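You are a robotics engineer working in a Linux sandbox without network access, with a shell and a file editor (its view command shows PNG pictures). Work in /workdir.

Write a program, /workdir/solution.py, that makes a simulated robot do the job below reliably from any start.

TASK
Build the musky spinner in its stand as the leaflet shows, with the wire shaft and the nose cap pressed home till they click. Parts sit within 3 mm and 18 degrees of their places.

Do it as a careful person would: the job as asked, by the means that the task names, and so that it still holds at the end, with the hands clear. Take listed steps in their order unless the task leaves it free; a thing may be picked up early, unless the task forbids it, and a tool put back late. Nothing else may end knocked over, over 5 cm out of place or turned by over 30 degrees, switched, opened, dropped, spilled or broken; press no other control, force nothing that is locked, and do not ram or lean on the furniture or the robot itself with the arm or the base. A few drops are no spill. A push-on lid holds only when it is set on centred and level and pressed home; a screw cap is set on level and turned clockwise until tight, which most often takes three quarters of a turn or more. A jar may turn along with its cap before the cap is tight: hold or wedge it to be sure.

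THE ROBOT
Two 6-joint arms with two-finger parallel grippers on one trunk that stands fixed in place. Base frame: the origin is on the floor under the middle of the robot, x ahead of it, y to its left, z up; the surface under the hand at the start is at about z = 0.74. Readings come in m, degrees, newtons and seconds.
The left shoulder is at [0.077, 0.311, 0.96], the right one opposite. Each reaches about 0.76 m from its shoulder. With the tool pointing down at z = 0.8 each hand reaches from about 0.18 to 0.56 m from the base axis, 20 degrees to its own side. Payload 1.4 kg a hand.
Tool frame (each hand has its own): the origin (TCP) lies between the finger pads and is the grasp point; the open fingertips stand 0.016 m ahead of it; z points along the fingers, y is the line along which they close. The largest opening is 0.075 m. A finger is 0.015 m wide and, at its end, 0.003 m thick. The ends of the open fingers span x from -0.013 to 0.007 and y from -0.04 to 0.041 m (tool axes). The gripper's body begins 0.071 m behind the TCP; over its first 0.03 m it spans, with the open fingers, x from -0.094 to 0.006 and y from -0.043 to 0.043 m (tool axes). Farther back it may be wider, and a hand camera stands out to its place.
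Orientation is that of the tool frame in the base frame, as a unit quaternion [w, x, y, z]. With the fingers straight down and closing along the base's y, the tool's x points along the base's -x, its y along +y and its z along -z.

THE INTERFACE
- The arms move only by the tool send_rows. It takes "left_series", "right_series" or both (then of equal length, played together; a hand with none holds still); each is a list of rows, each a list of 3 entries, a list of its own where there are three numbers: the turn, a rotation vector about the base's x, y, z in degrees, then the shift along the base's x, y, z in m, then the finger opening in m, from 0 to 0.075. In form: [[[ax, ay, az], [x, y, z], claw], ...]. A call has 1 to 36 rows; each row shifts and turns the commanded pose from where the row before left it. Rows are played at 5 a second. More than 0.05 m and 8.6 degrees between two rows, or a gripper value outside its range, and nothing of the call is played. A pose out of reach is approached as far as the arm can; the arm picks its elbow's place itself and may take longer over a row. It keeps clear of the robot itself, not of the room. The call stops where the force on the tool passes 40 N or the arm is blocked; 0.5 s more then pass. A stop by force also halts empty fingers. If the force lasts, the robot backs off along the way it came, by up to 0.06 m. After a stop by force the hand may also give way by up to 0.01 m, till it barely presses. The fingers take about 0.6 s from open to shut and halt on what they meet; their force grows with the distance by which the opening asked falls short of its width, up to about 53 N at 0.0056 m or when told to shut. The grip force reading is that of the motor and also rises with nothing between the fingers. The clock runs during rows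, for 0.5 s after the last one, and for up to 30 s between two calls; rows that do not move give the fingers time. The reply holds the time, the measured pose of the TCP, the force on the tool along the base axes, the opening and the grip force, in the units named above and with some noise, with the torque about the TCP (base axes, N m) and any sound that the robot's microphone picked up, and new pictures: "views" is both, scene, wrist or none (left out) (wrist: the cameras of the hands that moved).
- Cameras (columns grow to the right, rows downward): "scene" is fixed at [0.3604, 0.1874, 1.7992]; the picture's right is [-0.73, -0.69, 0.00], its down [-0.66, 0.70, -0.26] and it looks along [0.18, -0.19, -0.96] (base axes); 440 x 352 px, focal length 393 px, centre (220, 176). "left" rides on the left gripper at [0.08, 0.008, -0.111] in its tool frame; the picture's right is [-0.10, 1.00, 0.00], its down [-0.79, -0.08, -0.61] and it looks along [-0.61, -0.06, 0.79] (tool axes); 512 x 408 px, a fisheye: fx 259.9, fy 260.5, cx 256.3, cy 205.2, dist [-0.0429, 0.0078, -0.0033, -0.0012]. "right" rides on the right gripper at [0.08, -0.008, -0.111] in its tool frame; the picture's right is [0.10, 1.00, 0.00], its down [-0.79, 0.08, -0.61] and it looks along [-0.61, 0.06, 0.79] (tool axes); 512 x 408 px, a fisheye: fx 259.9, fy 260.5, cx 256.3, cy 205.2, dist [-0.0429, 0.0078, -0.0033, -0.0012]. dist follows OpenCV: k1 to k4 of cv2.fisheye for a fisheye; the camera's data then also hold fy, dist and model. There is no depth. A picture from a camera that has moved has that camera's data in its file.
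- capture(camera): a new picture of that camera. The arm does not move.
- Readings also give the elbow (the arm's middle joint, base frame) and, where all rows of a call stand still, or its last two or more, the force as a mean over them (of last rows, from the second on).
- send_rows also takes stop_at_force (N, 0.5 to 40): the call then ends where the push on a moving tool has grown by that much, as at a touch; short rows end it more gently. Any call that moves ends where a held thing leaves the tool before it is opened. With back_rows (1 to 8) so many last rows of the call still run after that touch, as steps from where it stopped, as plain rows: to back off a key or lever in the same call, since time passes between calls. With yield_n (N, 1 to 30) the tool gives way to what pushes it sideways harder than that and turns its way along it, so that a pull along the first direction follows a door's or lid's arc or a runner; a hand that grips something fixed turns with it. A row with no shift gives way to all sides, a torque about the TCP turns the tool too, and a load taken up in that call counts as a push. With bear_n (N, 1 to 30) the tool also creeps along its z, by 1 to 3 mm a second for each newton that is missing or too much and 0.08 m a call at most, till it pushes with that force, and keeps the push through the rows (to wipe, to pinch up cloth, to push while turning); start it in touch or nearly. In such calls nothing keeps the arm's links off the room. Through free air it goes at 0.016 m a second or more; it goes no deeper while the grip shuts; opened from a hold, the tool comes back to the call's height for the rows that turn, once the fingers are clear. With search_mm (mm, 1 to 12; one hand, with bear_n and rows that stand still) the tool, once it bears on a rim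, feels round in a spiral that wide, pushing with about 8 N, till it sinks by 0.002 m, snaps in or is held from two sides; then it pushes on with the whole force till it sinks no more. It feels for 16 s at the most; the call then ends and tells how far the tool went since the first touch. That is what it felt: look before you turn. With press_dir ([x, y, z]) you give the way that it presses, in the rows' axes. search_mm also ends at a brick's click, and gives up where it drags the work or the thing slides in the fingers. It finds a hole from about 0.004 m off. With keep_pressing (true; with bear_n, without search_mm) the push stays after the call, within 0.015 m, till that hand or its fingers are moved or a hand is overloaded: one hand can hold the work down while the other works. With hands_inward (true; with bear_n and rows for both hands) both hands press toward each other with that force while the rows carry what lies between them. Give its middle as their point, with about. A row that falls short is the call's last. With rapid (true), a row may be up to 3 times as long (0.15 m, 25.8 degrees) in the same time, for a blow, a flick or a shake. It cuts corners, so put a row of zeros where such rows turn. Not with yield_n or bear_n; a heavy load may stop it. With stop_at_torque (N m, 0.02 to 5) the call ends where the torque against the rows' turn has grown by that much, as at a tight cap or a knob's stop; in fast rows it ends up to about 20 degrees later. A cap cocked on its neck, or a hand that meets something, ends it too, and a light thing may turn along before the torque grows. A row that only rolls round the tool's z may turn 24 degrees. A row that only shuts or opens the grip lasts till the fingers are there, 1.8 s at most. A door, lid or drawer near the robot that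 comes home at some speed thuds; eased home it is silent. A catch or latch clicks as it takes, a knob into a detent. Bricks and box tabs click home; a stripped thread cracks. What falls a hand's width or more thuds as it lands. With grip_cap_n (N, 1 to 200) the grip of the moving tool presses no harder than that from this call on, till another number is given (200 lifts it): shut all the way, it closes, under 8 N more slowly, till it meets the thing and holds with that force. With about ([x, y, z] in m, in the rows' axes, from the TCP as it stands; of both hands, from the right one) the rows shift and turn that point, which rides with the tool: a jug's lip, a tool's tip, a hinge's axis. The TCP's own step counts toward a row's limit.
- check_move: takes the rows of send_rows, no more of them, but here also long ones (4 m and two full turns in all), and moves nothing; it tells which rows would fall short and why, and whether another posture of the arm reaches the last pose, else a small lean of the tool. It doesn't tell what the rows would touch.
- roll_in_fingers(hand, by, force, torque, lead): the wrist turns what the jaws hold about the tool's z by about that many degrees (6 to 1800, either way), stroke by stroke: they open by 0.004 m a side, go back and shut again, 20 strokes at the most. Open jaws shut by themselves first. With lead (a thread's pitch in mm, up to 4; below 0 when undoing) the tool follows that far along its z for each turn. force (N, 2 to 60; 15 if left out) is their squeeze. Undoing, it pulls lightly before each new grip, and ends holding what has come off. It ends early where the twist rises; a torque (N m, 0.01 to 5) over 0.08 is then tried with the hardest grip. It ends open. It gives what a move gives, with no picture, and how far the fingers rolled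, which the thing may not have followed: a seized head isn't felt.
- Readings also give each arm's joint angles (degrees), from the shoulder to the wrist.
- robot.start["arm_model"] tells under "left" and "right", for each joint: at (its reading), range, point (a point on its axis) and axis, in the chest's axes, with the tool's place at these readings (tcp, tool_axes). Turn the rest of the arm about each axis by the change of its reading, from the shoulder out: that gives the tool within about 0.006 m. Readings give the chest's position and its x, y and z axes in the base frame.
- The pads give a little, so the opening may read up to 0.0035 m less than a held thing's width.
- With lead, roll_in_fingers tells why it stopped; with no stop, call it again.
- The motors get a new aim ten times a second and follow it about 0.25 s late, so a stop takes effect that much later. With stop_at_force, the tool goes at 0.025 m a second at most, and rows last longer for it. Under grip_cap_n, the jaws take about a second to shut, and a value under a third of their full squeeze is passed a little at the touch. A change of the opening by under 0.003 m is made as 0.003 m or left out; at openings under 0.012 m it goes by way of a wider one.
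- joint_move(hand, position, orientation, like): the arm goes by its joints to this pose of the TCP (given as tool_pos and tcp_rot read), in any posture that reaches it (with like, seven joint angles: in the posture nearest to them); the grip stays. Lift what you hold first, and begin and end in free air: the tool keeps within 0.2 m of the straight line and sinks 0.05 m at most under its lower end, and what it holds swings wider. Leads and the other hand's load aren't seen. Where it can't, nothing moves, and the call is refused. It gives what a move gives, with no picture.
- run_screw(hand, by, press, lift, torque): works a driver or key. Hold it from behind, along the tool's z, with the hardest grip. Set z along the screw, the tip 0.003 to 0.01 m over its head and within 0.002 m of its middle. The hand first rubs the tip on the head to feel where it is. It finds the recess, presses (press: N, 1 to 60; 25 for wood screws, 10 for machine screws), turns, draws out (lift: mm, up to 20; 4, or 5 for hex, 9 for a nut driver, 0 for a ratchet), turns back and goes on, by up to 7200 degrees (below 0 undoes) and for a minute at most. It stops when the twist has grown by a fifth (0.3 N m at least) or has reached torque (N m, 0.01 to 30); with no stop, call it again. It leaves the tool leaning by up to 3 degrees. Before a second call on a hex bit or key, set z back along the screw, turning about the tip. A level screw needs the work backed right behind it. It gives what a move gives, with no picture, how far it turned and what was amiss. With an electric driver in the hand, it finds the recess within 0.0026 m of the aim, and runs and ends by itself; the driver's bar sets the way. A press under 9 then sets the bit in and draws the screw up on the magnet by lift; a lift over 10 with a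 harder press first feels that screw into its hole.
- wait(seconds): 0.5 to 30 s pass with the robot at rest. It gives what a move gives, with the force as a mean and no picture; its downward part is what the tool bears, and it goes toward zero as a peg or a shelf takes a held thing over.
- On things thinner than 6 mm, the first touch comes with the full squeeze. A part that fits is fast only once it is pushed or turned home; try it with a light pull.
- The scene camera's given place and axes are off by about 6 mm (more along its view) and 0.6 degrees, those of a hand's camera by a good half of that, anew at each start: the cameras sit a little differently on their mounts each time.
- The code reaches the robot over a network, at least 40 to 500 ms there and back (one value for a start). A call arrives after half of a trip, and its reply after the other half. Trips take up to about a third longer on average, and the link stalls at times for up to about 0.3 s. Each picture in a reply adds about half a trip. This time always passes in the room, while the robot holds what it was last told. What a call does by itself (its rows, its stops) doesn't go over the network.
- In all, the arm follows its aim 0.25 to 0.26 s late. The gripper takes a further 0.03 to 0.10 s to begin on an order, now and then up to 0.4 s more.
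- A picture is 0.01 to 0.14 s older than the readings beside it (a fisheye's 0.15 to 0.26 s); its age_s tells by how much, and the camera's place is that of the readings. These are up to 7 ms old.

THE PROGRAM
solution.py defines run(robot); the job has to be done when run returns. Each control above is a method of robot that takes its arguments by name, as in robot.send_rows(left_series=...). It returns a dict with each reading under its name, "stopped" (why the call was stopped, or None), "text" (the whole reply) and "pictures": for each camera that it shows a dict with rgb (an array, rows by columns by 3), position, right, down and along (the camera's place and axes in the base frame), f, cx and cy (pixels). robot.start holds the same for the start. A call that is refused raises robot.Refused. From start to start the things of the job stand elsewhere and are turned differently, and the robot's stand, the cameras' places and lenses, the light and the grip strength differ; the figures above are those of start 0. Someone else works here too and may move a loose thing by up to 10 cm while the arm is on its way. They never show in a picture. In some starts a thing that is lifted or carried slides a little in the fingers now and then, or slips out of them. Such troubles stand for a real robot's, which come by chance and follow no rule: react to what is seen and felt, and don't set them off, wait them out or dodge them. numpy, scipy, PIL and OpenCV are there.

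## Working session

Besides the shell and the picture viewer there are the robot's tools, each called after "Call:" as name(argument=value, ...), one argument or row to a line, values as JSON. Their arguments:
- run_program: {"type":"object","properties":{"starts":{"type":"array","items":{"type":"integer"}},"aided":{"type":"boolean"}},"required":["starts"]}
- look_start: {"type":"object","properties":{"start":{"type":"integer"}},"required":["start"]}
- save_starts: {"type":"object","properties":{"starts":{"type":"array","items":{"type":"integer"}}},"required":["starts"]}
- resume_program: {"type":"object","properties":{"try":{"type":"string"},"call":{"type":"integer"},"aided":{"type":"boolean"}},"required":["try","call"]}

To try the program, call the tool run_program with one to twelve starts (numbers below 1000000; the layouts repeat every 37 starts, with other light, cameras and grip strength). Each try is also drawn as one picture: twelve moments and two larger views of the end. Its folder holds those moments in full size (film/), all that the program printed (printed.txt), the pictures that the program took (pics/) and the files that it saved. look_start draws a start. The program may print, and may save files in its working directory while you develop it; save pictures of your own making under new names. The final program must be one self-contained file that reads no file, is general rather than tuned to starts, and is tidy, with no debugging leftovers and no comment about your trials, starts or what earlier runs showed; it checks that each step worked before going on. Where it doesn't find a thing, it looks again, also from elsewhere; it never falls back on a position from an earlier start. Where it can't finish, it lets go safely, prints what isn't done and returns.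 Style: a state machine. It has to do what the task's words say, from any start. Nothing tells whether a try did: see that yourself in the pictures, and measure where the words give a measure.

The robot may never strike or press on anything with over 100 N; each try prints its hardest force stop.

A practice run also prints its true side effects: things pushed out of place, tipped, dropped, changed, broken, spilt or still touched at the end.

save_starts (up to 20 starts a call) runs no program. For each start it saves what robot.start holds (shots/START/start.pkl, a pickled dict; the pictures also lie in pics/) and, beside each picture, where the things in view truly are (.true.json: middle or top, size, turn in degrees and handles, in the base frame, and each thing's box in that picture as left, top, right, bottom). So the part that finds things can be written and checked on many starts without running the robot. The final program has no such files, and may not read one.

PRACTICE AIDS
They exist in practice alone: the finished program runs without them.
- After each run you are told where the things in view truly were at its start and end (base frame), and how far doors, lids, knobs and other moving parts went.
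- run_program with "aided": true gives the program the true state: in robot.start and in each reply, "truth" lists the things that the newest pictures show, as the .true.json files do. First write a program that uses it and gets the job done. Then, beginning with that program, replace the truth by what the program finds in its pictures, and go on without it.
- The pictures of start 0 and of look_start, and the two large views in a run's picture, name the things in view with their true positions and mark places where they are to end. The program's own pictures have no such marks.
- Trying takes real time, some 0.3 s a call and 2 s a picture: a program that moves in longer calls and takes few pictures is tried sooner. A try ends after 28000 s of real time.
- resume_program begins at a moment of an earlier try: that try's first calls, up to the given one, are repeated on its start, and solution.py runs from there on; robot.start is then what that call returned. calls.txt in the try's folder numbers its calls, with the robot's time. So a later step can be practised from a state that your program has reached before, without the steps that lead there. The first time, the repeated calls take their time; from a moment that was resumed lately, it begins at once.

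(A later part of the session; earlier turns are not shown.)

```bash
cd /workdir && wc -l src/*.py && ls dev | head -100
```

```text
   168 src/a_geom.py
   184 src/b_shapes.py
   331 src/c_vision.py
   449 src/d_hand.py
   465 src/e_bench.py
   305 src/f_plan.py
   446 src/g_job.py
  2348 total
_e.py
an2.py
an2b.py
an3.py
an3b.py
an4.py
an6.py
base0.py
cal1.pkl
cal1.py
cal2.pkl
cal2.py
d1.py
d2.py
d3.py
d4.py
drun.sh
dry.py
e1.py
ed.py
f1.py
f2.py
f3.py
f4.py
f5.py
f6.py
f7.py
f8.py
g1.py
g2.py
g3.py
g4.py
g5.py
g6.py
g7.py
h1.py
h2.py
h3.py
h4.py
h5.py
hook.py
i1.py
i2.py
i3.py
kin0.py
kitgeo.py
lay.py
lib.py
m1.py
m2.py
m3.py
m4.py
m5.py
m6.py
m7.py
m8.py
m9.py
mont.py
mounts.pkl
mv0.py
n1.py
n2.py
n3.py
n4.py
n5.py
n6.py
n7.py
old
p1.py
pack.py
pk2.py
plot.py
q1.py
q10.py
q11.py
q12.py
q13.py
q14.py
q2.py
q3.py
q4.py
q5.py
q6.py
q7.py
q8.py
q9.py
reach.py
rec.py
reg.pkl
rp.py
shapefit.py
shapes.pkl
shapes2.pkl
shp.py
sv.py
t1.py
t2.py
t3.py
t4.py
t5.py
```

```bash
cd /workdir && cat src/a_*.py src/b_*.py
```

```text
"""Builds a musky spinner on its stand with two arms and their hand cameras."""
import contextlib
import copy
import functools
import heapq
import itertools
import math
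import operator
import re

import cv2
import numpy as np
from scipy.spatial import ConvexHull, cKDTree
from scipy.spatial.distance import cdist
from scipy.spatial.transform import Rotation

cv2.setNumThreads(1)
MM = 1e-3
DEG = math.pi / 180
UP = np.array([0.0, 0.0, 1.0])
first = operator.itemgetter(0)


# ---------------------------------------------------------------- geometry

def unit(v):
    v = np.asarray(v, float)
    return v / (np.linalg.norm(v, axis=-1, keepdims=True) + 1e-12)


def cross(a, b):
    a, b = np.asarray(a, float), np.asarray(b, float)
    return a[..., [1, 2, 0]] * b[..., [2, 0, 1]] - a[..., [2, 0, 1]] * b[..., [1, 2, 0]]


def rot(v):
    """Rotation matrix of a rotation vector."""
    return cv2.Rodrigues(np.array(v, float))[0]


def rotvec(R):
    """Rotation vector of a rotation matrix."""
    v = 0.5 * np.array([R[2, 1] - R[1, 2], R[0, 2] - R[2, 0], R[1, 0] - R[0, 1]])
    s, c = math.sqrt(v @ v), 0.5 * (R[0, 0] + R[1, 1] + R[2, 2] - 1)
    if c < -0.9:
        return Rotation.from_matrix(R).as_rotvec()
    return v * (math.atan2(s, c) / s) if s > 1e-9 else v


def pose(p=(0, 0, 0), R=None):
    T = np.eye(4)
    T[:3, 3] = p
    if R is not None:
        T[:3, :3] = R
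    return T


def inverse(T):
    return pose(-T[:3, :3].T @ T[:3, 3], T[:3, :3].T)


def apply(T, X):
    return np.asarray(X, float) @ T[:3, :3].T + T[:3, 3]


def shifted(T, d):
    return pose(T[:3, 3] + d, T[:3, :3])


def backed(T, distance):
    """A tool's pose, drawn back along its fingers."""
    return shifted(T, -distance * T[:3, 2])


def nudged(T, d):
    """T shifted by d[:3] and turned about its own origin by d[3:], both in world axes."""
    return pose(T[:3, 3] + d[:3], rot(d[3:]) @ T[:3, :3])


def difference(A, B):
    """The nudge that takes pose B to pose A."""
    return np.concatenate([A[:3, 3] - B[:3, 3], rotvec(A[:3, :3] @ B[:3, :3].T)])


def yawed(angle):
    return rot([0, 0, angle])


def yaw_of(v):
    return math.atan2(v[1], v[0])


def wrap(angle, period=2 * math.pi):
    return (angle + period / 2) % period - period / 2


def angle_between(a, b):
    return math.acos(np.clip(unit(a) @ unit(b), -1, 1))


def turn_onto(a, b):
    """The smallest rotation that takes direction a to direction b."""
    return rot(unit(cross(a, b)) * angle_between(a, b))


def tool_axes(heading, pitch, roll=0.0):
    """Fingers leaning from straight down toward the heading by the pitch; the camera is behind."""
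    return yawed(heading) @ rot([0, -pitch, 0]) @ np.diag([-1.0, 1.0, -1.0]) @ yawed(roll)


class Chain:
    """Kinematics of one arm."""
    REST = np.radians([0, 0, 90, 0, 90, 0])
    LOW = np.radians([-140, -60, 31, -84, 6, -114])
    HIGH = np.radians([165, 114, 171, 84, 174, 114])

    def __init__(self, side):
        y = 0.3 * side
        self.side = side
        self.points = np.array([[.06, y, .96], [.08, y, .96], [.08, y, 1.224],
                                [.325, y, 1.284], [.399, y, 1.3235], [.4343, y, 1.284]])
        self.axes = np.array([[0, 0, -side], [0, 1, 0], [0, 1, 0],
                              [0, 1, 0], [0, 0, side], [-side, 0, 0]], float)
        self.tool = pose([.5654, y, 1.24], [[0, 0, 1], [0, 1, 0], [-1, 0, 0]])

    def links(self, q):
        """The tool's pose, a point on each joint's axis, and the axes."""
        R, t = np.eye(3), np.zeros(3)
        points, axes = np.empty((6, 3)), np.empty((6, 3))
        for j in range(6):
            points[j], axes[j] = R @ self.points[j] + t, R @ self.axes[j]
            R = R @ rot(self.axes[j] * (q[j] - self.REST[j]))
            t = points[j] - R @ self.points[j]
        return pose(t, R) @ self.tool, points, axes

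    def forward(self, q):
        return self.links(q)[0]

    def jacobian(self, q):
        T, points, axes = self.links(q)
        return T, np.vstack([cross(axes, T[:3, 3] - points).T, axes.T])

    def bearing(self, p):
        """Heading from the shoulder to a point."""
        return yaw_of(np.asarray(p)[:2] - self.points[0, :2])

    def strain(self, q):
        """A cost that grows as the joints near the ends of their ranges."""
        return float((((2 * q - self.LOW - self.HIGH) / (self.HIGH - self.LOW)) ** 4).sum())

    def solve(self, T, q=None, slack=0.0):
        """Joint angles that put the tool at T, or None."""
        if q is None:
            q = np.array([-self.side * self.bearing(T[:3, 3]), .5, 1.6, .6, 1.57, 0])
        weight = np.array([1, 1, 1, .2, .2, .2])
        last = np.inf
        for step in range(40):
            now, J = self.jacobian(q)
            error, J = difference(T, now) * weight, J * weight[:, None]
            size = math.sqrt(error @ error)
            if size < 1e-5:
                return q
            if step > 8 and size > 0.97 * last:
                break
            last = size
            d = np.linalg.solve(J.T @ J + 1e-5 * np.eye(6), J.T @ error)
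            q = np.clip(q + d * min(1, 0.5 / np.abs(d).max()), self.LOW - slack, self.HIGH + slack)
        return None


# ---------------------------------------------------------------- shapes (sizes in mm)

class Piece:
    """A convex solid given by points on it, or a wire or an edge given by points along it.

    A piece without a colour only hides others. zone tells which points of its outline can be trusted."""

    def __init__(self, points, colour, kind='solid', zone=None):
        self.points = np.asarray(points, float) * MM
        self.colour, self.kind, self.zone = colour, kind, zone

    def skin(self):
        """Points a few millimetres apart all over the piece."""
        if self.kind != 'solid':
            return self.points
        step = np.clip(np.ptp(self.points, axis=0).max() / 8, 3 * MM, 12 * MM)
        cloud = []
        for a, b, c in self.points[ConvexHull(self.points).simplices]:
            n = int(2 * max(np.linalg.norm(b - a), np.linalg.norm(c - a), np.linalg.norm(c - b)) / step) + 1
            cloud += [a + (b - a) * i / n + (c - a) * j / n for i in range(n + 1) for j in range(n + 1 - i)]
        cloud = np.array(cloud)
        cloud = cloud[np.argsort(-np.linalg.norm(cloud - cloud.mean(0), axis=1))]
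        return cloud[np.unique(np.floor(cloud / step), axis=0, return_index=True)[1]]

    def faces(self):
        return np.unique(ConvexHull(self.points).equations.round(5), axis=0)

    def placed(self, T):
        return Piece(apply(T, self.points) / MM, self.colour, self.kind)

    def distance(self, X):
        """A lower bound of the distances of points from this solid."""
        return (self.faces[:, :3] @ X.T + self.faces[:, 3:]).max(0)

    def meets(self, eye, rays):
        """How far each ray from the eye goes before it meets this solid; infinite where it misses."""
        slope = rays @ self.faces[:, :3].T + 1e-12
        t = -(self.faces[:, :3] @ eye + self.faces[:, 3]) / slope
        enter, leave = np.where(slope < 0, t, 0).max(1), np.where(slope > 0, t, np.inf).min(1)
        return np.where(enter < leave, enter, np.inf)


def gap_to(solids, X):
    return min(solid.distance(X).min() for solid in solids)


def turned(profile, colour, at=(0, 0), sides=24):
    """A solid of revolution about z; the profile lists (radius, height)."""
    a = np.arange(sides) * 2 * math.pi / sides
    grow = 2 / (1 + math.cos(math.pi / sides))
    rings = [np.column_stack([at[0] + grow * r * np.cos(a), at[1] + grow * r * np.sin(a), np.full(sides, z)])
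             for r, z in profile]
    return Piece(np.vstack(rings), colour)


def box(x, y, z, colour):
    return Piece(list(itertools.product(x, y, z)), colour)


def near_tips(X):
    return X[:, 2] > -0.028


FINGER = [[(7, .2, 13.7), (-4.5, 0, 13.7), (7, 2.7, 13.7), (-4.4, 2.7, 13.7)],
          [(7.1, .3, -9.4), (-24.9, .6, -9.4), (6.4, 7.1, -9.4), (-24.7, 7.1, -9.4)],
          [(7.1, 2, -40), (-52.6, 2.8, -40), (7.5, 17.2, -40), (-52, 17.2, -40)],
          [(7.5, 1, -68), (-80, 1, -68), (7.5, 30, -68), (-80, 30, -68), (7.5, 28, -54), (-60, 28, -54)]]
FINGER_PIECES = [Piece(a + b, None) for a, b in zip(FINGER, FINGER[1:])]
PALM = box((-94, 8), (-46, 46), (-102, -63), None)
HAND_PIECES = [PALM, box((-78, -10), (-34, 34), (-145, -102), None), box((-10, 80), (-13, 13), (-126, -110), None)]
ROBOT = [box((-200, 160), (-170, 170), (500, 1030), None), box((-200, 170), (-400, 400), (500, 890), None),
         *(turned([(68, 890), (68, 1030)], None, (60, y), 12) for y in (300, -300))]
LIMB, WIDE = 56 * MM, 75 * MM
PAD = np.array([2.0, 0.0, 8.2]) * MM


def gripper(opening):
    """The fingers and the palm in the tool's frame."""
    pieces = [PALM]
    for side, (k, piece) in itertools.product((1, -1), enumerate(FINGER_PIECES)):
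        points = (piece.points + [0, opening / 2, 0]) * [1, side, 1] / MM
        pieces.append(Piece(points, 'black' if k < 2 else None, zone=near_tips))
    return pieces


def bead(colour):
    return [turned([(r, 6 + side * z) for r, z in ((3.8, 6), (5.6, 4), (6.5, 2), (6.8, 0)) for side in (1, -1)],
                   colour)]


def twin_spoon(length, width, colour):
    """A hub with its foot at the origin and two blades that hang from it in the xz plane."""
    pieces = [turned([(5.4, 0), (6, .6), (6, 15.4), (5.4, 16)], 'steel')]
    a, flare = np.arange(32)[:, None] * math.pi / 16, 34.2 * DEG
    for side in (1, -1):
        along = np.array([side * math.sin(flare), 0, -math.cos(flare)])
        normal = np.array([side * math.cos(flare), 0, math.sin(flare)])
        rim = np.cos(a) * along * length / 2 + np.sin(a) * [0, width / 2, 0]
        middle = np.array([side * 8.1, 0, 2.2]) + along * length / 2
        pieces.append(Piece(np.vstack([middle + rim, middle + .7 * rim + .8 * normal,
                                       middle + .7 * rim - .8 * normal]), colour))
    return pieces


def peg(place, radius, height):
    """A wooden peg with a pin on top."""
    return [turned([(radius, .6), (radius, height)], 'wood', place),
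            turned([(1, height), (1, height + 6.5)], None, place, sides=4)]


class Design:
    """What is known of a part before it is seen. Its origin is at its foot, z along its bore.

    pinch: the height at which it is gripped, and its width there. seat: its place in the kit, if it has one.
    rests: its tilts at rest, in degrees. leans: the angles between the fingers and its bore that suit it best."""

    def __init__(self, name, pieces, height, pinch, seat=None, rests=(0, 90), leans=(42, 50, 34, 58), weight=0.0):
        self.name, self.pieces, self.rests, self.weight = name, pieces, rests, weight
        self.height, self.pinch_height, self.width = height * MM, pinch[0] * MM, pinch[1] * MM
        self.seat = None if seat is None else np.array(seat) * MM
        self.leans = leans + tuple(a for a in (66, 74, 82, 90, 25, 100, 12, 110, 0) if a not in leans)
        self.bladed, self.tiny = 'spoon' in name, 'bead' in name
        self.colour = pieces[self.bladed].colour
        self.mark = np.vstack([piece.points for piece in pieces if piece.colour == self.colour])
        self.points = np.vstack([piece.points for piece in pieces])
        self.small = np.ptp(self.points, axis=0).max() < 30 * MM


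WIRE_LENGTH = 201 * MM
STAND = Design('stand', [turned([(11.8, 16), (11.8, 61.3), (11.1, 62)], 'brass'),
                         turned([(54.4, 0), (54.4, 15), (53.4, 16)], 'black', sides=48)], 62, (50, 24),
               rests=(0,), leans=(30, 20, 40, 48), weight=8.5)
SHAFT = Design('wire shaft', [turned([(7.6, 0), (7.6, 10.5), (6.6, 11.5)], 'red'),
                              turned([(3.4, -12), (3.4, 0)], 'steel'), turned([(3.4, -18.5), (3.4, -12)], None),
                              Piece([(0, 0, z) for z in np.linspace(14, WIRE_LENGTH / MM, 48)], 'steel', 'wire')],
               11.5, (9.5, 16), (90, 125, 24.5), rests=(88,), leans=(58, 62, 55))
SKIRT = Design('skirt', [turned([(14.5, 0), (16.6, 3), (15.4, 15), (12, 27), (7.6, 38)], 'orange'),
                         turned([(7, 38), (7, 47.3), (6.3, 48)], 'black')],
               48, (45.5, 14), rests=(0, 100), leans=(57, 50, 42, 34))
BULLET = Design('bullet weight', [turned([(7.2, 0), (7.8, 1), (7.8, 9), (7.3, 14), (6.2, 18), (4.3, 22)], 'purple')],
                22, (10.5, 16), (-90, 130, 14), leans=(57, 50, 42, 34))
BODY = Design('brass body', [turned([(4.1, 0), (5.6, 4), (6.7, 9), (7, 18), (6.6, 22), (4.9, 26)], 'brass')],
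              26, (15, 14), (-70, 200, 14))
FIRST_RED = Design('first red bead', bead('red'), 12, (6.5, 14), (-100, -130, 14), leans=(50, 42, 34))
SECOND_RED = Design('second red bead', bead('red'), 12, (6.5, 14), (-30, -200, 14))
GREEN = Design('green bead', bead('green'), 12, (6.5, 14), (-100, -200, 14))
WHITE = Design('white bead', bead('white'), 12, (6.5, 14), (-30, -130, 14))
LARGE_SPOON = Design('large twin spoon', twin_spoon(46.3, 32.4, 'brass'), 16, (12, 12), rests=(0, 110))
SMALL_SPOON = Design('small twin spoon', twin_spoon(34.1, 24.6, 'silver'), 16, (12, 12), rests=(104, 0))
NOSE = Design('nose cap', [turned([(6, 0), (6.7, .7), (6.9, 13.3), (4.2, 18.2)], 'black'),
                           turned([(3, 18.2), (4.5, 22), (2, 26)], None, sides=8)], 26, (10.5, 14), (-10, 140, 14))
PRESSED = (SHAFT, NOSE)
LEAFLET = [SHAFT, SKIRT, BULLET, FIRST_RED, BODY, GREEN, LARGE_SPOON, WHITE, SECOND_RED, SMALL_SPOON, NOSE]

# The kit's board gives the frame of the work: its top's middle is the origin, x leads away from the robot.
BOARD = np.array([170, 280]) * MM
TABLE = -9 * MM
RIM = np.array([(-169.8, -279.7, -.9), (169.2, -279.7, -.9), (169.2, 279.8, -.9), (-169.8, 279.8, -.9)]) * MM
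PEGS = sum((peg(d.seat[:2] / MM, 4.3, 14) for d in LEAFLET[2:] if d.seat is not None),
           peg((100, -100), 4.3, 34.5) + peg((90, -210), 4.3, 44) + peg((90, 220), 12, 6)
           + [box((73, 107), (108, 142), (0, 24.5), 'wood')])
LABEL = np.array([(-165.4, -80.3, .2), (-150.7, -80.3, .2), (-150.7, 80.3, .2), (-165.4, 80.3, .2)]) * MM
FIELD = np.array([(-185, -292, -9), (225, -292, -9), (225, 292, -9), (-185, 292, -9)]) * MM
# Room left for what stands beside and behind the board.
KEEP_OUT = [box((-200, 200), (297, 700), (-20, 75), None), box((-200, 200), (325, 700), (-20, 130), None),
            box((-160, 160), (-700, -298), (-20, 56), None), box((240, 600), (-400, 400), (-20, 300), None)]


def ground(X):
    """The height of the board or the table under points."""
    return np.where((np.abs(np.asarray(X)[..., :2]) < BOARD).all(-1), 0.0, TABLE)


def board_edges(eye):
    """The edges of the board's label, and those of the board that show against the table from there."""
    def sides(corners):
        return list(zip(corners, np.roll(corners, -1, 0)))

    rim = [(a, b) for a, b in sides(RIM) if (eye - a) @ cross(b - a, UP) < 0]
    return [Piece(np.linspace(a, b, 22)[1:-1] / MM, 'board', 'edge') for a, b in rim + sides(LABEL)]
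```

```bash
cd /workdir && cat src/c_*.py
```

```text
# ---------------------------------------------------------------- fitting shapes to pictures

class Frame:
    """A pose that a fit may change. spread: how far, as shifts and turns in the given axes."""

    def __init__(self, T, spread=(0,) * 6, axes=None):
        self.T = np.array(T, float)
        self.loosen(spread, axes)

    def loosen(self, spread, axes=None):
        self.prior = self.T.copy()
        basis = np.kron(np.eye(2), np.eye(3) if axes is None else axes) * np.asarray(spread, float)
        self.basis = basis[:, np.asarray(spread) > 0]
        self.x = np.zeros(self.basis.shape[1])
        self.information = np.eye(len(self.x))
        return self

    def step(self, dx):
        self.x = self.x + dx
        self.T = nudged(self.prior, self.basis @ self.x)

    @property
    def p(self):
        return self.T[:3, 3]


class Body(Frame):
    """A rigid thing made of convex pieces."""

    def __init__(self, pieces, T, spread=(0,) * 6, axes=None, weight=1.0):
        super().__init__(T, spread, axes)
        self.pieces, self.weight = pieces, weight


class View(Frame):
    """A fisheye picture and the pose of its camera."""

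    def __init__(self, picture, T, spread=(0,) * 6):
        super().__init__(T, spread)
        self.focal = np.array([picture['f'], picture.get('fy', picture['f'])], float)
        self.centre = np.array([picture['cx'], picture['cy']], float)
        self.lens = picture['dist']
        rgb = np.asarray(picture['rgb'], np.float32)
        rgb = rgb * (100 / np.percentile(rgb[::4, ::4].mean(2), 75))
        self.image = cv2.GaussianBlur(rgb, (0, 0), 0.6)
        self.height, self.width = rgb.shape[:2]
        step = np.linalg.norm(self.image[40:-40:3, 92:-90:3] - self.image[40:-40:3, 90:-92:3], axis=2)
        self.grain = max(1.0, float(np.median(step)))
        self.own = []
        self.tensor = None

    def bend(self, angle):
        a, k = np.minimum(angle, 1.3) ** 2, self.lens
        return 1 + a * (k[0] + a * (k[1] + a * (k[2] + a * k[3])))

    def pixels(self, Y):
        """Pixels of points given in the camera's frame."""
        r = np.hypot(Y[..., 0], Y[..., 1]) + 1e-12
        angle = np.arctan2(r, Y[..., 2])
        return Y[..., :2] * (angle * self.bend(angle) / r)[..., None] * self.focal + self.centre

    def project(self, X):
        return self.pixels((np.asarray(X, float) - self.p) @ self.T[:3, :3])

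    def trace(self, corners):
        """The whole pixels along a closed figure with these corners."""
        X = np.vstack([np.linspace(a, b, 25) for a, b in zip(corners, np.roll(corners, -1, 0))])
        return np.round(self.project(X)).astype(np.int32)

    def directions(self, uv):
        """Directions of pixels in the camera's frame."""
        x = (np.asarray(uv, float) - self.centre) / self.focal
        r = np.hypot(x[..., 0], x[..., 1]) + 1e-12
        angle = r
        for _ in range(6):
            angle = r / self.bend(angle)
        return np.concatenate([x * (np.sin(angle) / r)[..., None], np.cos(angle)[..., None]], -1)

    def rays(self, uv):
        return self.directions(uv) @ self.T[:3, :3].T

    def inside(self, uv, margin=3):
        d = uv - self.centre
        return ((uv[..., 0] > margin) & (uv[..., 0] < self.width - 1 - margin)
                & (uv[..., 1] > margin) & (uv[..., 1] < self.height - 1 - margin)
                & (np.hypot(d[..., 0], d[..., 1]) < 0.96 * self.focal[0] - margin))

    def sample(self, uv, image=None):
        image = self.image if image is None else image
        grid = np.asarray(uv, np.float32)
        flat = grid.reshape(-1, grid.shape[-2], 2)
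        out = cv2.remap(image, flat, None, cv2.INTER_LINEAR, borderMode=cv2.BORDER_REPLICATE)
        return out.reshape(grid.shape[:-1] + image.shape[2:])

    def own_outlines(self):
        found = [Outline(self, body, piece, 8.0) for body in self.own for piece in body.pieces]
        return [o for o in found if len(o.X)]

    def edge_support(self, uv, normal):
        """From 0 to 1: how clearly the picture has an edge with that normal at these pixels."""
        if self.tensor is None:
            gx, gy = (cv2.Sobel(self.image, cv2.CV_32F, i, 1 - i, scale=0.25) for i in (1, 0))
            self.tensor = np.dstack([(gx * gx).sum(2), (gx * gy).sum(2), (gy * gy).sum(2)])
        J = self.sample(uv, self.tensor)
        nx, ny = normal[..., 0], normal[..., 1]
        across = J[..., 0] * nx * nx + 2 * J[..., 1] * nx * ny + J[..., 2] * ny * ny
        strength = np.sqrt(np.maximum(0, across - 2 * (J[..., 0] + J[..., 2] - across)))
        return strength / (strength + 5 * self.grain)


class Outline:
    """Points along the silhouette of one piece in one view."""

    def __init__(self, view, body, piece, spacing):
        self.body, self.piece = body, piece
        M = inverse(view.T) @ body.T
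        Y = apply(M, piece.points)
        middle = Y.mean(0)
        self.X = np.zeros((0, 3))
        if Y[:, 2].max() < 0.01:
            return
        if piece.kind == 'solid':
            along = unit(middle)
            side = unit(cross(along, [0.3, 1.0, 0.1]))
            flat = Y @ np.array([side, cross(along, side)]).T / np.maximum(Y @ along, 1e-3)[:, None]
            order = cv2.convexHull(flat.astype(np.float32), returnPoints=False)[:, 0]
            order = np.append(order, order[0])
        else:
            order = np.arange(len(Y))
        corners, rays = piece.points[order], unit(Y[order])
        length = np.append(0, np.cumsum(np.linalg.norm(np.diff(rays, axis=0), axis=1))) * view.focal[0]
        count = int(np.clip(length[-1] / spacing, 6, 120))
        s = (np.arange(2 * count + 1) / (2 * count)) * length[-1]
        X = np.column_stack([np.interp(s, length, corners[:, i]) for i in range(3)])
        Y = apply(M, X)
        uv = view.pixels(Y)
        tangent = unit(uv[2::2] - uv[:-2:2])
        self.polygon, self.X, self.uv = uv.astype(np.float32), X[1::2], uv[1::2]
        self.low, self.high = uv.min(0), uv.max(0)
        self.depth, self.camera = np.linalg.norm(Y[1::2], axis=1), inverse(M)
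        self.normal = np.column_stack([tangent[:, 1], -tangent[:, 0]])
        self.usable = view.inside(self.uv) & (piece.kind == 'solid' or Y[1::2, 2] > 0.01)
        if piece.zone is not None:
            self.usable &= piece.zone(self.X)

    def meets(self, rays):
        """How far rays, given in the camera's frame, go before they meet the piece."""
        return self.piece.meets(self.camera[:3, 3], rays @ self.camera[:3, :3].T)


def outlines(view, bodies, spacing=2.5):
    """The silhouettes of the bodies, with the hidden stretches marked as not usable."""
    found = [Outline(view, body, piece, spacing) for body in bodies + view.own for piece in body.pieces]
    found = [o for o in found if len(o.X) and view.inside(o.uv, -30).any()]
    solids = [o for o in found if o.piece.kind == 'solid']
    low, high = np.array([o.low for o in solids]) - 4, np.array([o.high for o in solids]) + 4
    for o in found:
        o.usable &= o.body.weight > 0 and o.piece.colour is not None
        if not solids or not o.usable.any():
            continue
        gap = (3.5 if o.piece.kind == 'wire' else 1.6) * o.normal
        rays = view.directions(np.stack([o.uv + gap, o.uv - gap])).reshape(-1, 3)
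        for k in np.flatnonzero(((low < o.high) & (high > o.low)).all(1)):
            if solids[k] is not o:
                outside, inside = solids[k].meets(rays).reshape(2, -1)
                if solids[k].piece.colour == o.piece.colour:
                    o.usable &= np.isinf(outside)
                o.usable &= np.minimum(outside, inside) > o.depth - 1 * MM
    return [o for o in found if o.usable.any()]


def ridge_profile(profile):
    """How much each sample differs from both its neighbours 3 pixels away (samples every half pixel)."""
    before, after = profile[:, 6:-6] - profile[:, :-12], profile[:, 6:-6] - profile[:, 12:]
    return np.maximum(0, np.linalg.norm(before + after, axis=2) - np.linalg.norm(before - after, axis=2)) / 2


def find_edges(view, o, reach):
    """For each usable point of an outline: the offset of the nearest clear edge, and its strength."""
    uv, normal = o.uv[o.usable], o.normal[o.usable]
    pad = 3.0 if o.piece.kind == 'wire' else 0.75
    s = np.arange(-reach - 0.5 - pad, reach + 0.51 + pad, 0.5)
    points = uv[:, None] + normal[:, None] * s[:, None]
    along = 0.7 * normal[:, None, ::-1] * [1, -1]
    profile = (view.sample(points + along) + view.sample(points - along)) / 2
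    if o.piece.kind == 'wire':
        strength, s = ridge_profile(profile), s[6:-6]
    else:
        strength, s = np.linalg.norm(profile[:, 3:] - profile[:, :-3], axis=2), s[:-3] + 0.75
    a, b, c = strength[:, :-2], strength[:, 1:-1], strength[:, 2:]
    score = ((b >= a) & (b > c)) * b / (b + 6 * view.grain) * np.exp(-0.5 * (s[1:-1] / (0.8 * reach)) ** 2)
    rows, best = np.arange(len(uv)), score.argmax(1)
    a, b, c = a[rows, best], b[rows, best], c[rows, best]
    offset = s[1:-1][best] + 0.25 * (a - c) / np.minimum(a - 2 * b + c, -1e-6)
    clear = (score[rows, best] > 0) * np.clip(b / view.grain / 2.5 - 0.6, 0, 1)
    return np.clip(offset, -reach - 1, reach + 1), clear


def fit(views, bodies, reaches=(5, 3, 2, 1.5)):
    """Moves the loose views and bodies till the silhouettes lie on the pictures' edges.

    Sets body.seen: for each view, the numbers of outline points that are in sight and that match."""
    frames = [f for f in views + bodies + [b for v in views for b in v.own] if len(f.x)]
    ends = np.cumsum([0] + [len(f.x) for f in frames])
    slot = {id(f): slice(a, b) for f, a, b in zip(frames, ends, ends[1:])}
    for reach in reaches:
        planes = []
        for view in views:
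            for o in outlines(view, bodies):
                offset, clear = find_edges(view, o, reach)
                normal = o.normal[o.usable]
                uv = o.uv[o.usable] + normal * offset[:, None]
                plane = unit(cross(view.directions(uv), view.directions(uv + normal[:, ::-1] * [1, -1])))
                planes.append((view, o.body, o.X[o.usable], plane, clear))
        scale = max(0.45, 0.3 * reach)
        for _ in range(3):
            H = np.eye(ends[-1])
            g = np.concatenate([f.x for f in frames] + [[]])
            for body in bodies + [b for v in views for b in v.own]:
                body.seen = np.zeros((len(views), 2))
            for view, body, X, plane, clear in planes:
                W = apply(body.T, X)
                arm = W - view.p
                slope = plane @ view.T[:3, :3].T * (view.focal[0] / np.linalg.norm(arm, axis=1))[:, None]
                miss = (slope * arm).sum(1)
                body.seen[views.index(view)] += len(X), (clear * (np.abs(miss) < 1)).sum()
                weight = body.weight * clear / (1 + (miss / scale) ** 2) ** 2 / (2 * scale) ** 2
                J = np.zeros((len(X), ends[-1]))
                if len(body.x):
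                    J[:, slot[id(body)]] = np.hstack([slope, cross(W - body.p, slope)]) @ body.basis
                if len(view.x):
                    J[:, slot[id(view)]] = -np.hstack([slope, cross(arm, slope)]) @ view.basis
                H += J.T @ (J * weight[:, None])
                g += J.T @ (weight * miss)
            if not frames:
                return
            dx = -np.linalg.solve(H, g)
            for f in frames:
                f.step(dx[slot[id(f)]])
    covariance = np.linalg.inv(H)
    for f in frames:
        f.information = np.linalg.inv(covariance[slot[id(f)], slot[id(f)]])


def match(body, view=slice(None)):
    """The share of a fitted body's visible outline that lies on edges."""
    total, good = body.seen[view].reshape(-1, 2).sum(0)
    return good / max(total, 12)


def best_shift(view, bodies, reach, others=()):
    """The picture shift, up to the reach in pixels, that best lays the bodies' outlines on edges."""
    found = [o for o in outlines(view, list(bodies) + list(others), 3.5) if o.body in bodies
             and o.piece.kind != 'wire']
    if not found:
        return np.zeros(2), 0.0
    uv = np.vstack([o.uv[o.usable] for o in found])
    normal = np.vstack([o.normal[o.usable] for o in found])
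    steps = np.arange(-round(reach), round(reach) + 1)
    shifts = np.array(list(itertools.product(steps, steps)), float)
    score = view.edge_support(uv + shifts[:, None], normal).mean(1)
    best = np.argmax(score * (1 - 0.15 * (shifts ** 2).sum(1) / reach ** 2))
    return shifts[best], float(score[best])


def slide(view, frame, bodies, point, reach, others=()):
    """Coarse fit: moves the frame, a body or the view, so that the bodies round the point meet the picture."""
    shift, score = best_shift(view, bodies, reach, others)
    ray = view.rays(view.project(point) + shift)
    across = np.eye(3) - np.outer(ray, ray)
    J = across @ np.hstack([np.eye(3), cross(np.eye(3), point - frame.p).T]) @ frame.basis
    wanted = across @ (point - view.p)
    frame.step(np.linalg.lstsq(J, wanted if frame is view else -wanted, rcond=1e-3)[0])
    return score


def sweep(views, bodies, offsets, others=()):
    """For each offset of the bodies: how well their outlines lie on the edges of the views."""
    total, count = np.zeros(len(offsets)), np.full(len(offsets), 15.0)
    for view in views:
        found = [o for o in outlines(view, bodies + list(others), 4.0) if o.body in bodies]
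        if found:
            uv = view.project(np.vstack([apply(o.body.T, o.X[o.usable]) for o in found]) + offsets[:, None])
            seen = view.inside(uv)
            total += (view.edge_support(uv, np.vstack([o.normal[o.usable] for o in found])) * seen).sum(1)
            count += seen.sum(1)
    return total / count


def support(view, body, others):
    """From 0 to 1: how well the visible outline of a body lies on the edges of a view."""
    found = [o for o in outlines(view, [body] + others, 1.5) if o.body is body]
    edges = [view.edge_support(o.uv[o.usable], o.normal[o.usable]) for o in found]
    return sum(e.sum() for e in edges) / (8 + sum(len(e) for e in edges))


def grid(reach, step):
    """Level offsets out to the reach."""
    s = np.arange(-round(reach / step), round(reach / step) + 1) * step
    return np.array([(x, y, 0.0) for x in s for y in s if math.hypot(x, y) <= reach + 1e-9])


class EdgeMap:
    """For the pixels round a point of a view, and eight directions: how well an edge near them supports an outline."""
    HALF = 110

    def __init__(self, view, point):
        self.view, self.corner = view, np.round(view.project(point)) - self.HALF
        uv = np.dstack(np.meshgrid(*[np.arange(2 * self.HALF + 1.0)] * 2)) + self.corner
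        self.blind = (~view.inside(uv)).astype(np.uint8)
        for o in view.own_outlines():
            cv2.fillPoly(self.blind, [np.round(o.polygon - self.corner).astype(np.int32)], 1)
        self.blind = cv2.dilate(self.blind, np.ones((7, 7))) > 0
        self.sharp = [view.edge_support(uv, np.array([-math.sin(a), math.cos(a)])) for a in np.arange(8) * math.pi / 8]
        self.spread = None

    def widen(self, width):
        """Lets the edges count out to about this many pixels."""
        disc = cv2.getStructuringElement(cv2.MORPH_ELLIPSE, (2 * (width // 2) + 1,) * 2)
        maps = [np.sqrt(cv2.GaussianBlur(cv2.dilate(m, disc), (0, 0), 0.5 * width + 0.1)) for m in self.sharp]
        self.spread = np.where(self.blind, np.mean(maps) + 0.1, maps)

    def score(self, loops):
        """The mean support of closed curves, whose points run along the last axis but one."""
        uv = self.view.project(loops) - self.corner
        along = np.roll(uv, 1, -2) - np.roll(uv, -1, -2)
        direction = np.round(np.arctan2(along[..., 1], along[..., 0]) * 8 / math.pi).astype(int) % 8
        u, v = np.moveaxis(np.clip(uv + 0.5, 0, 2 * self.HALF).astype(int), -1, 0)
        return self.spread[direction, v, u].mean(-1)
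```

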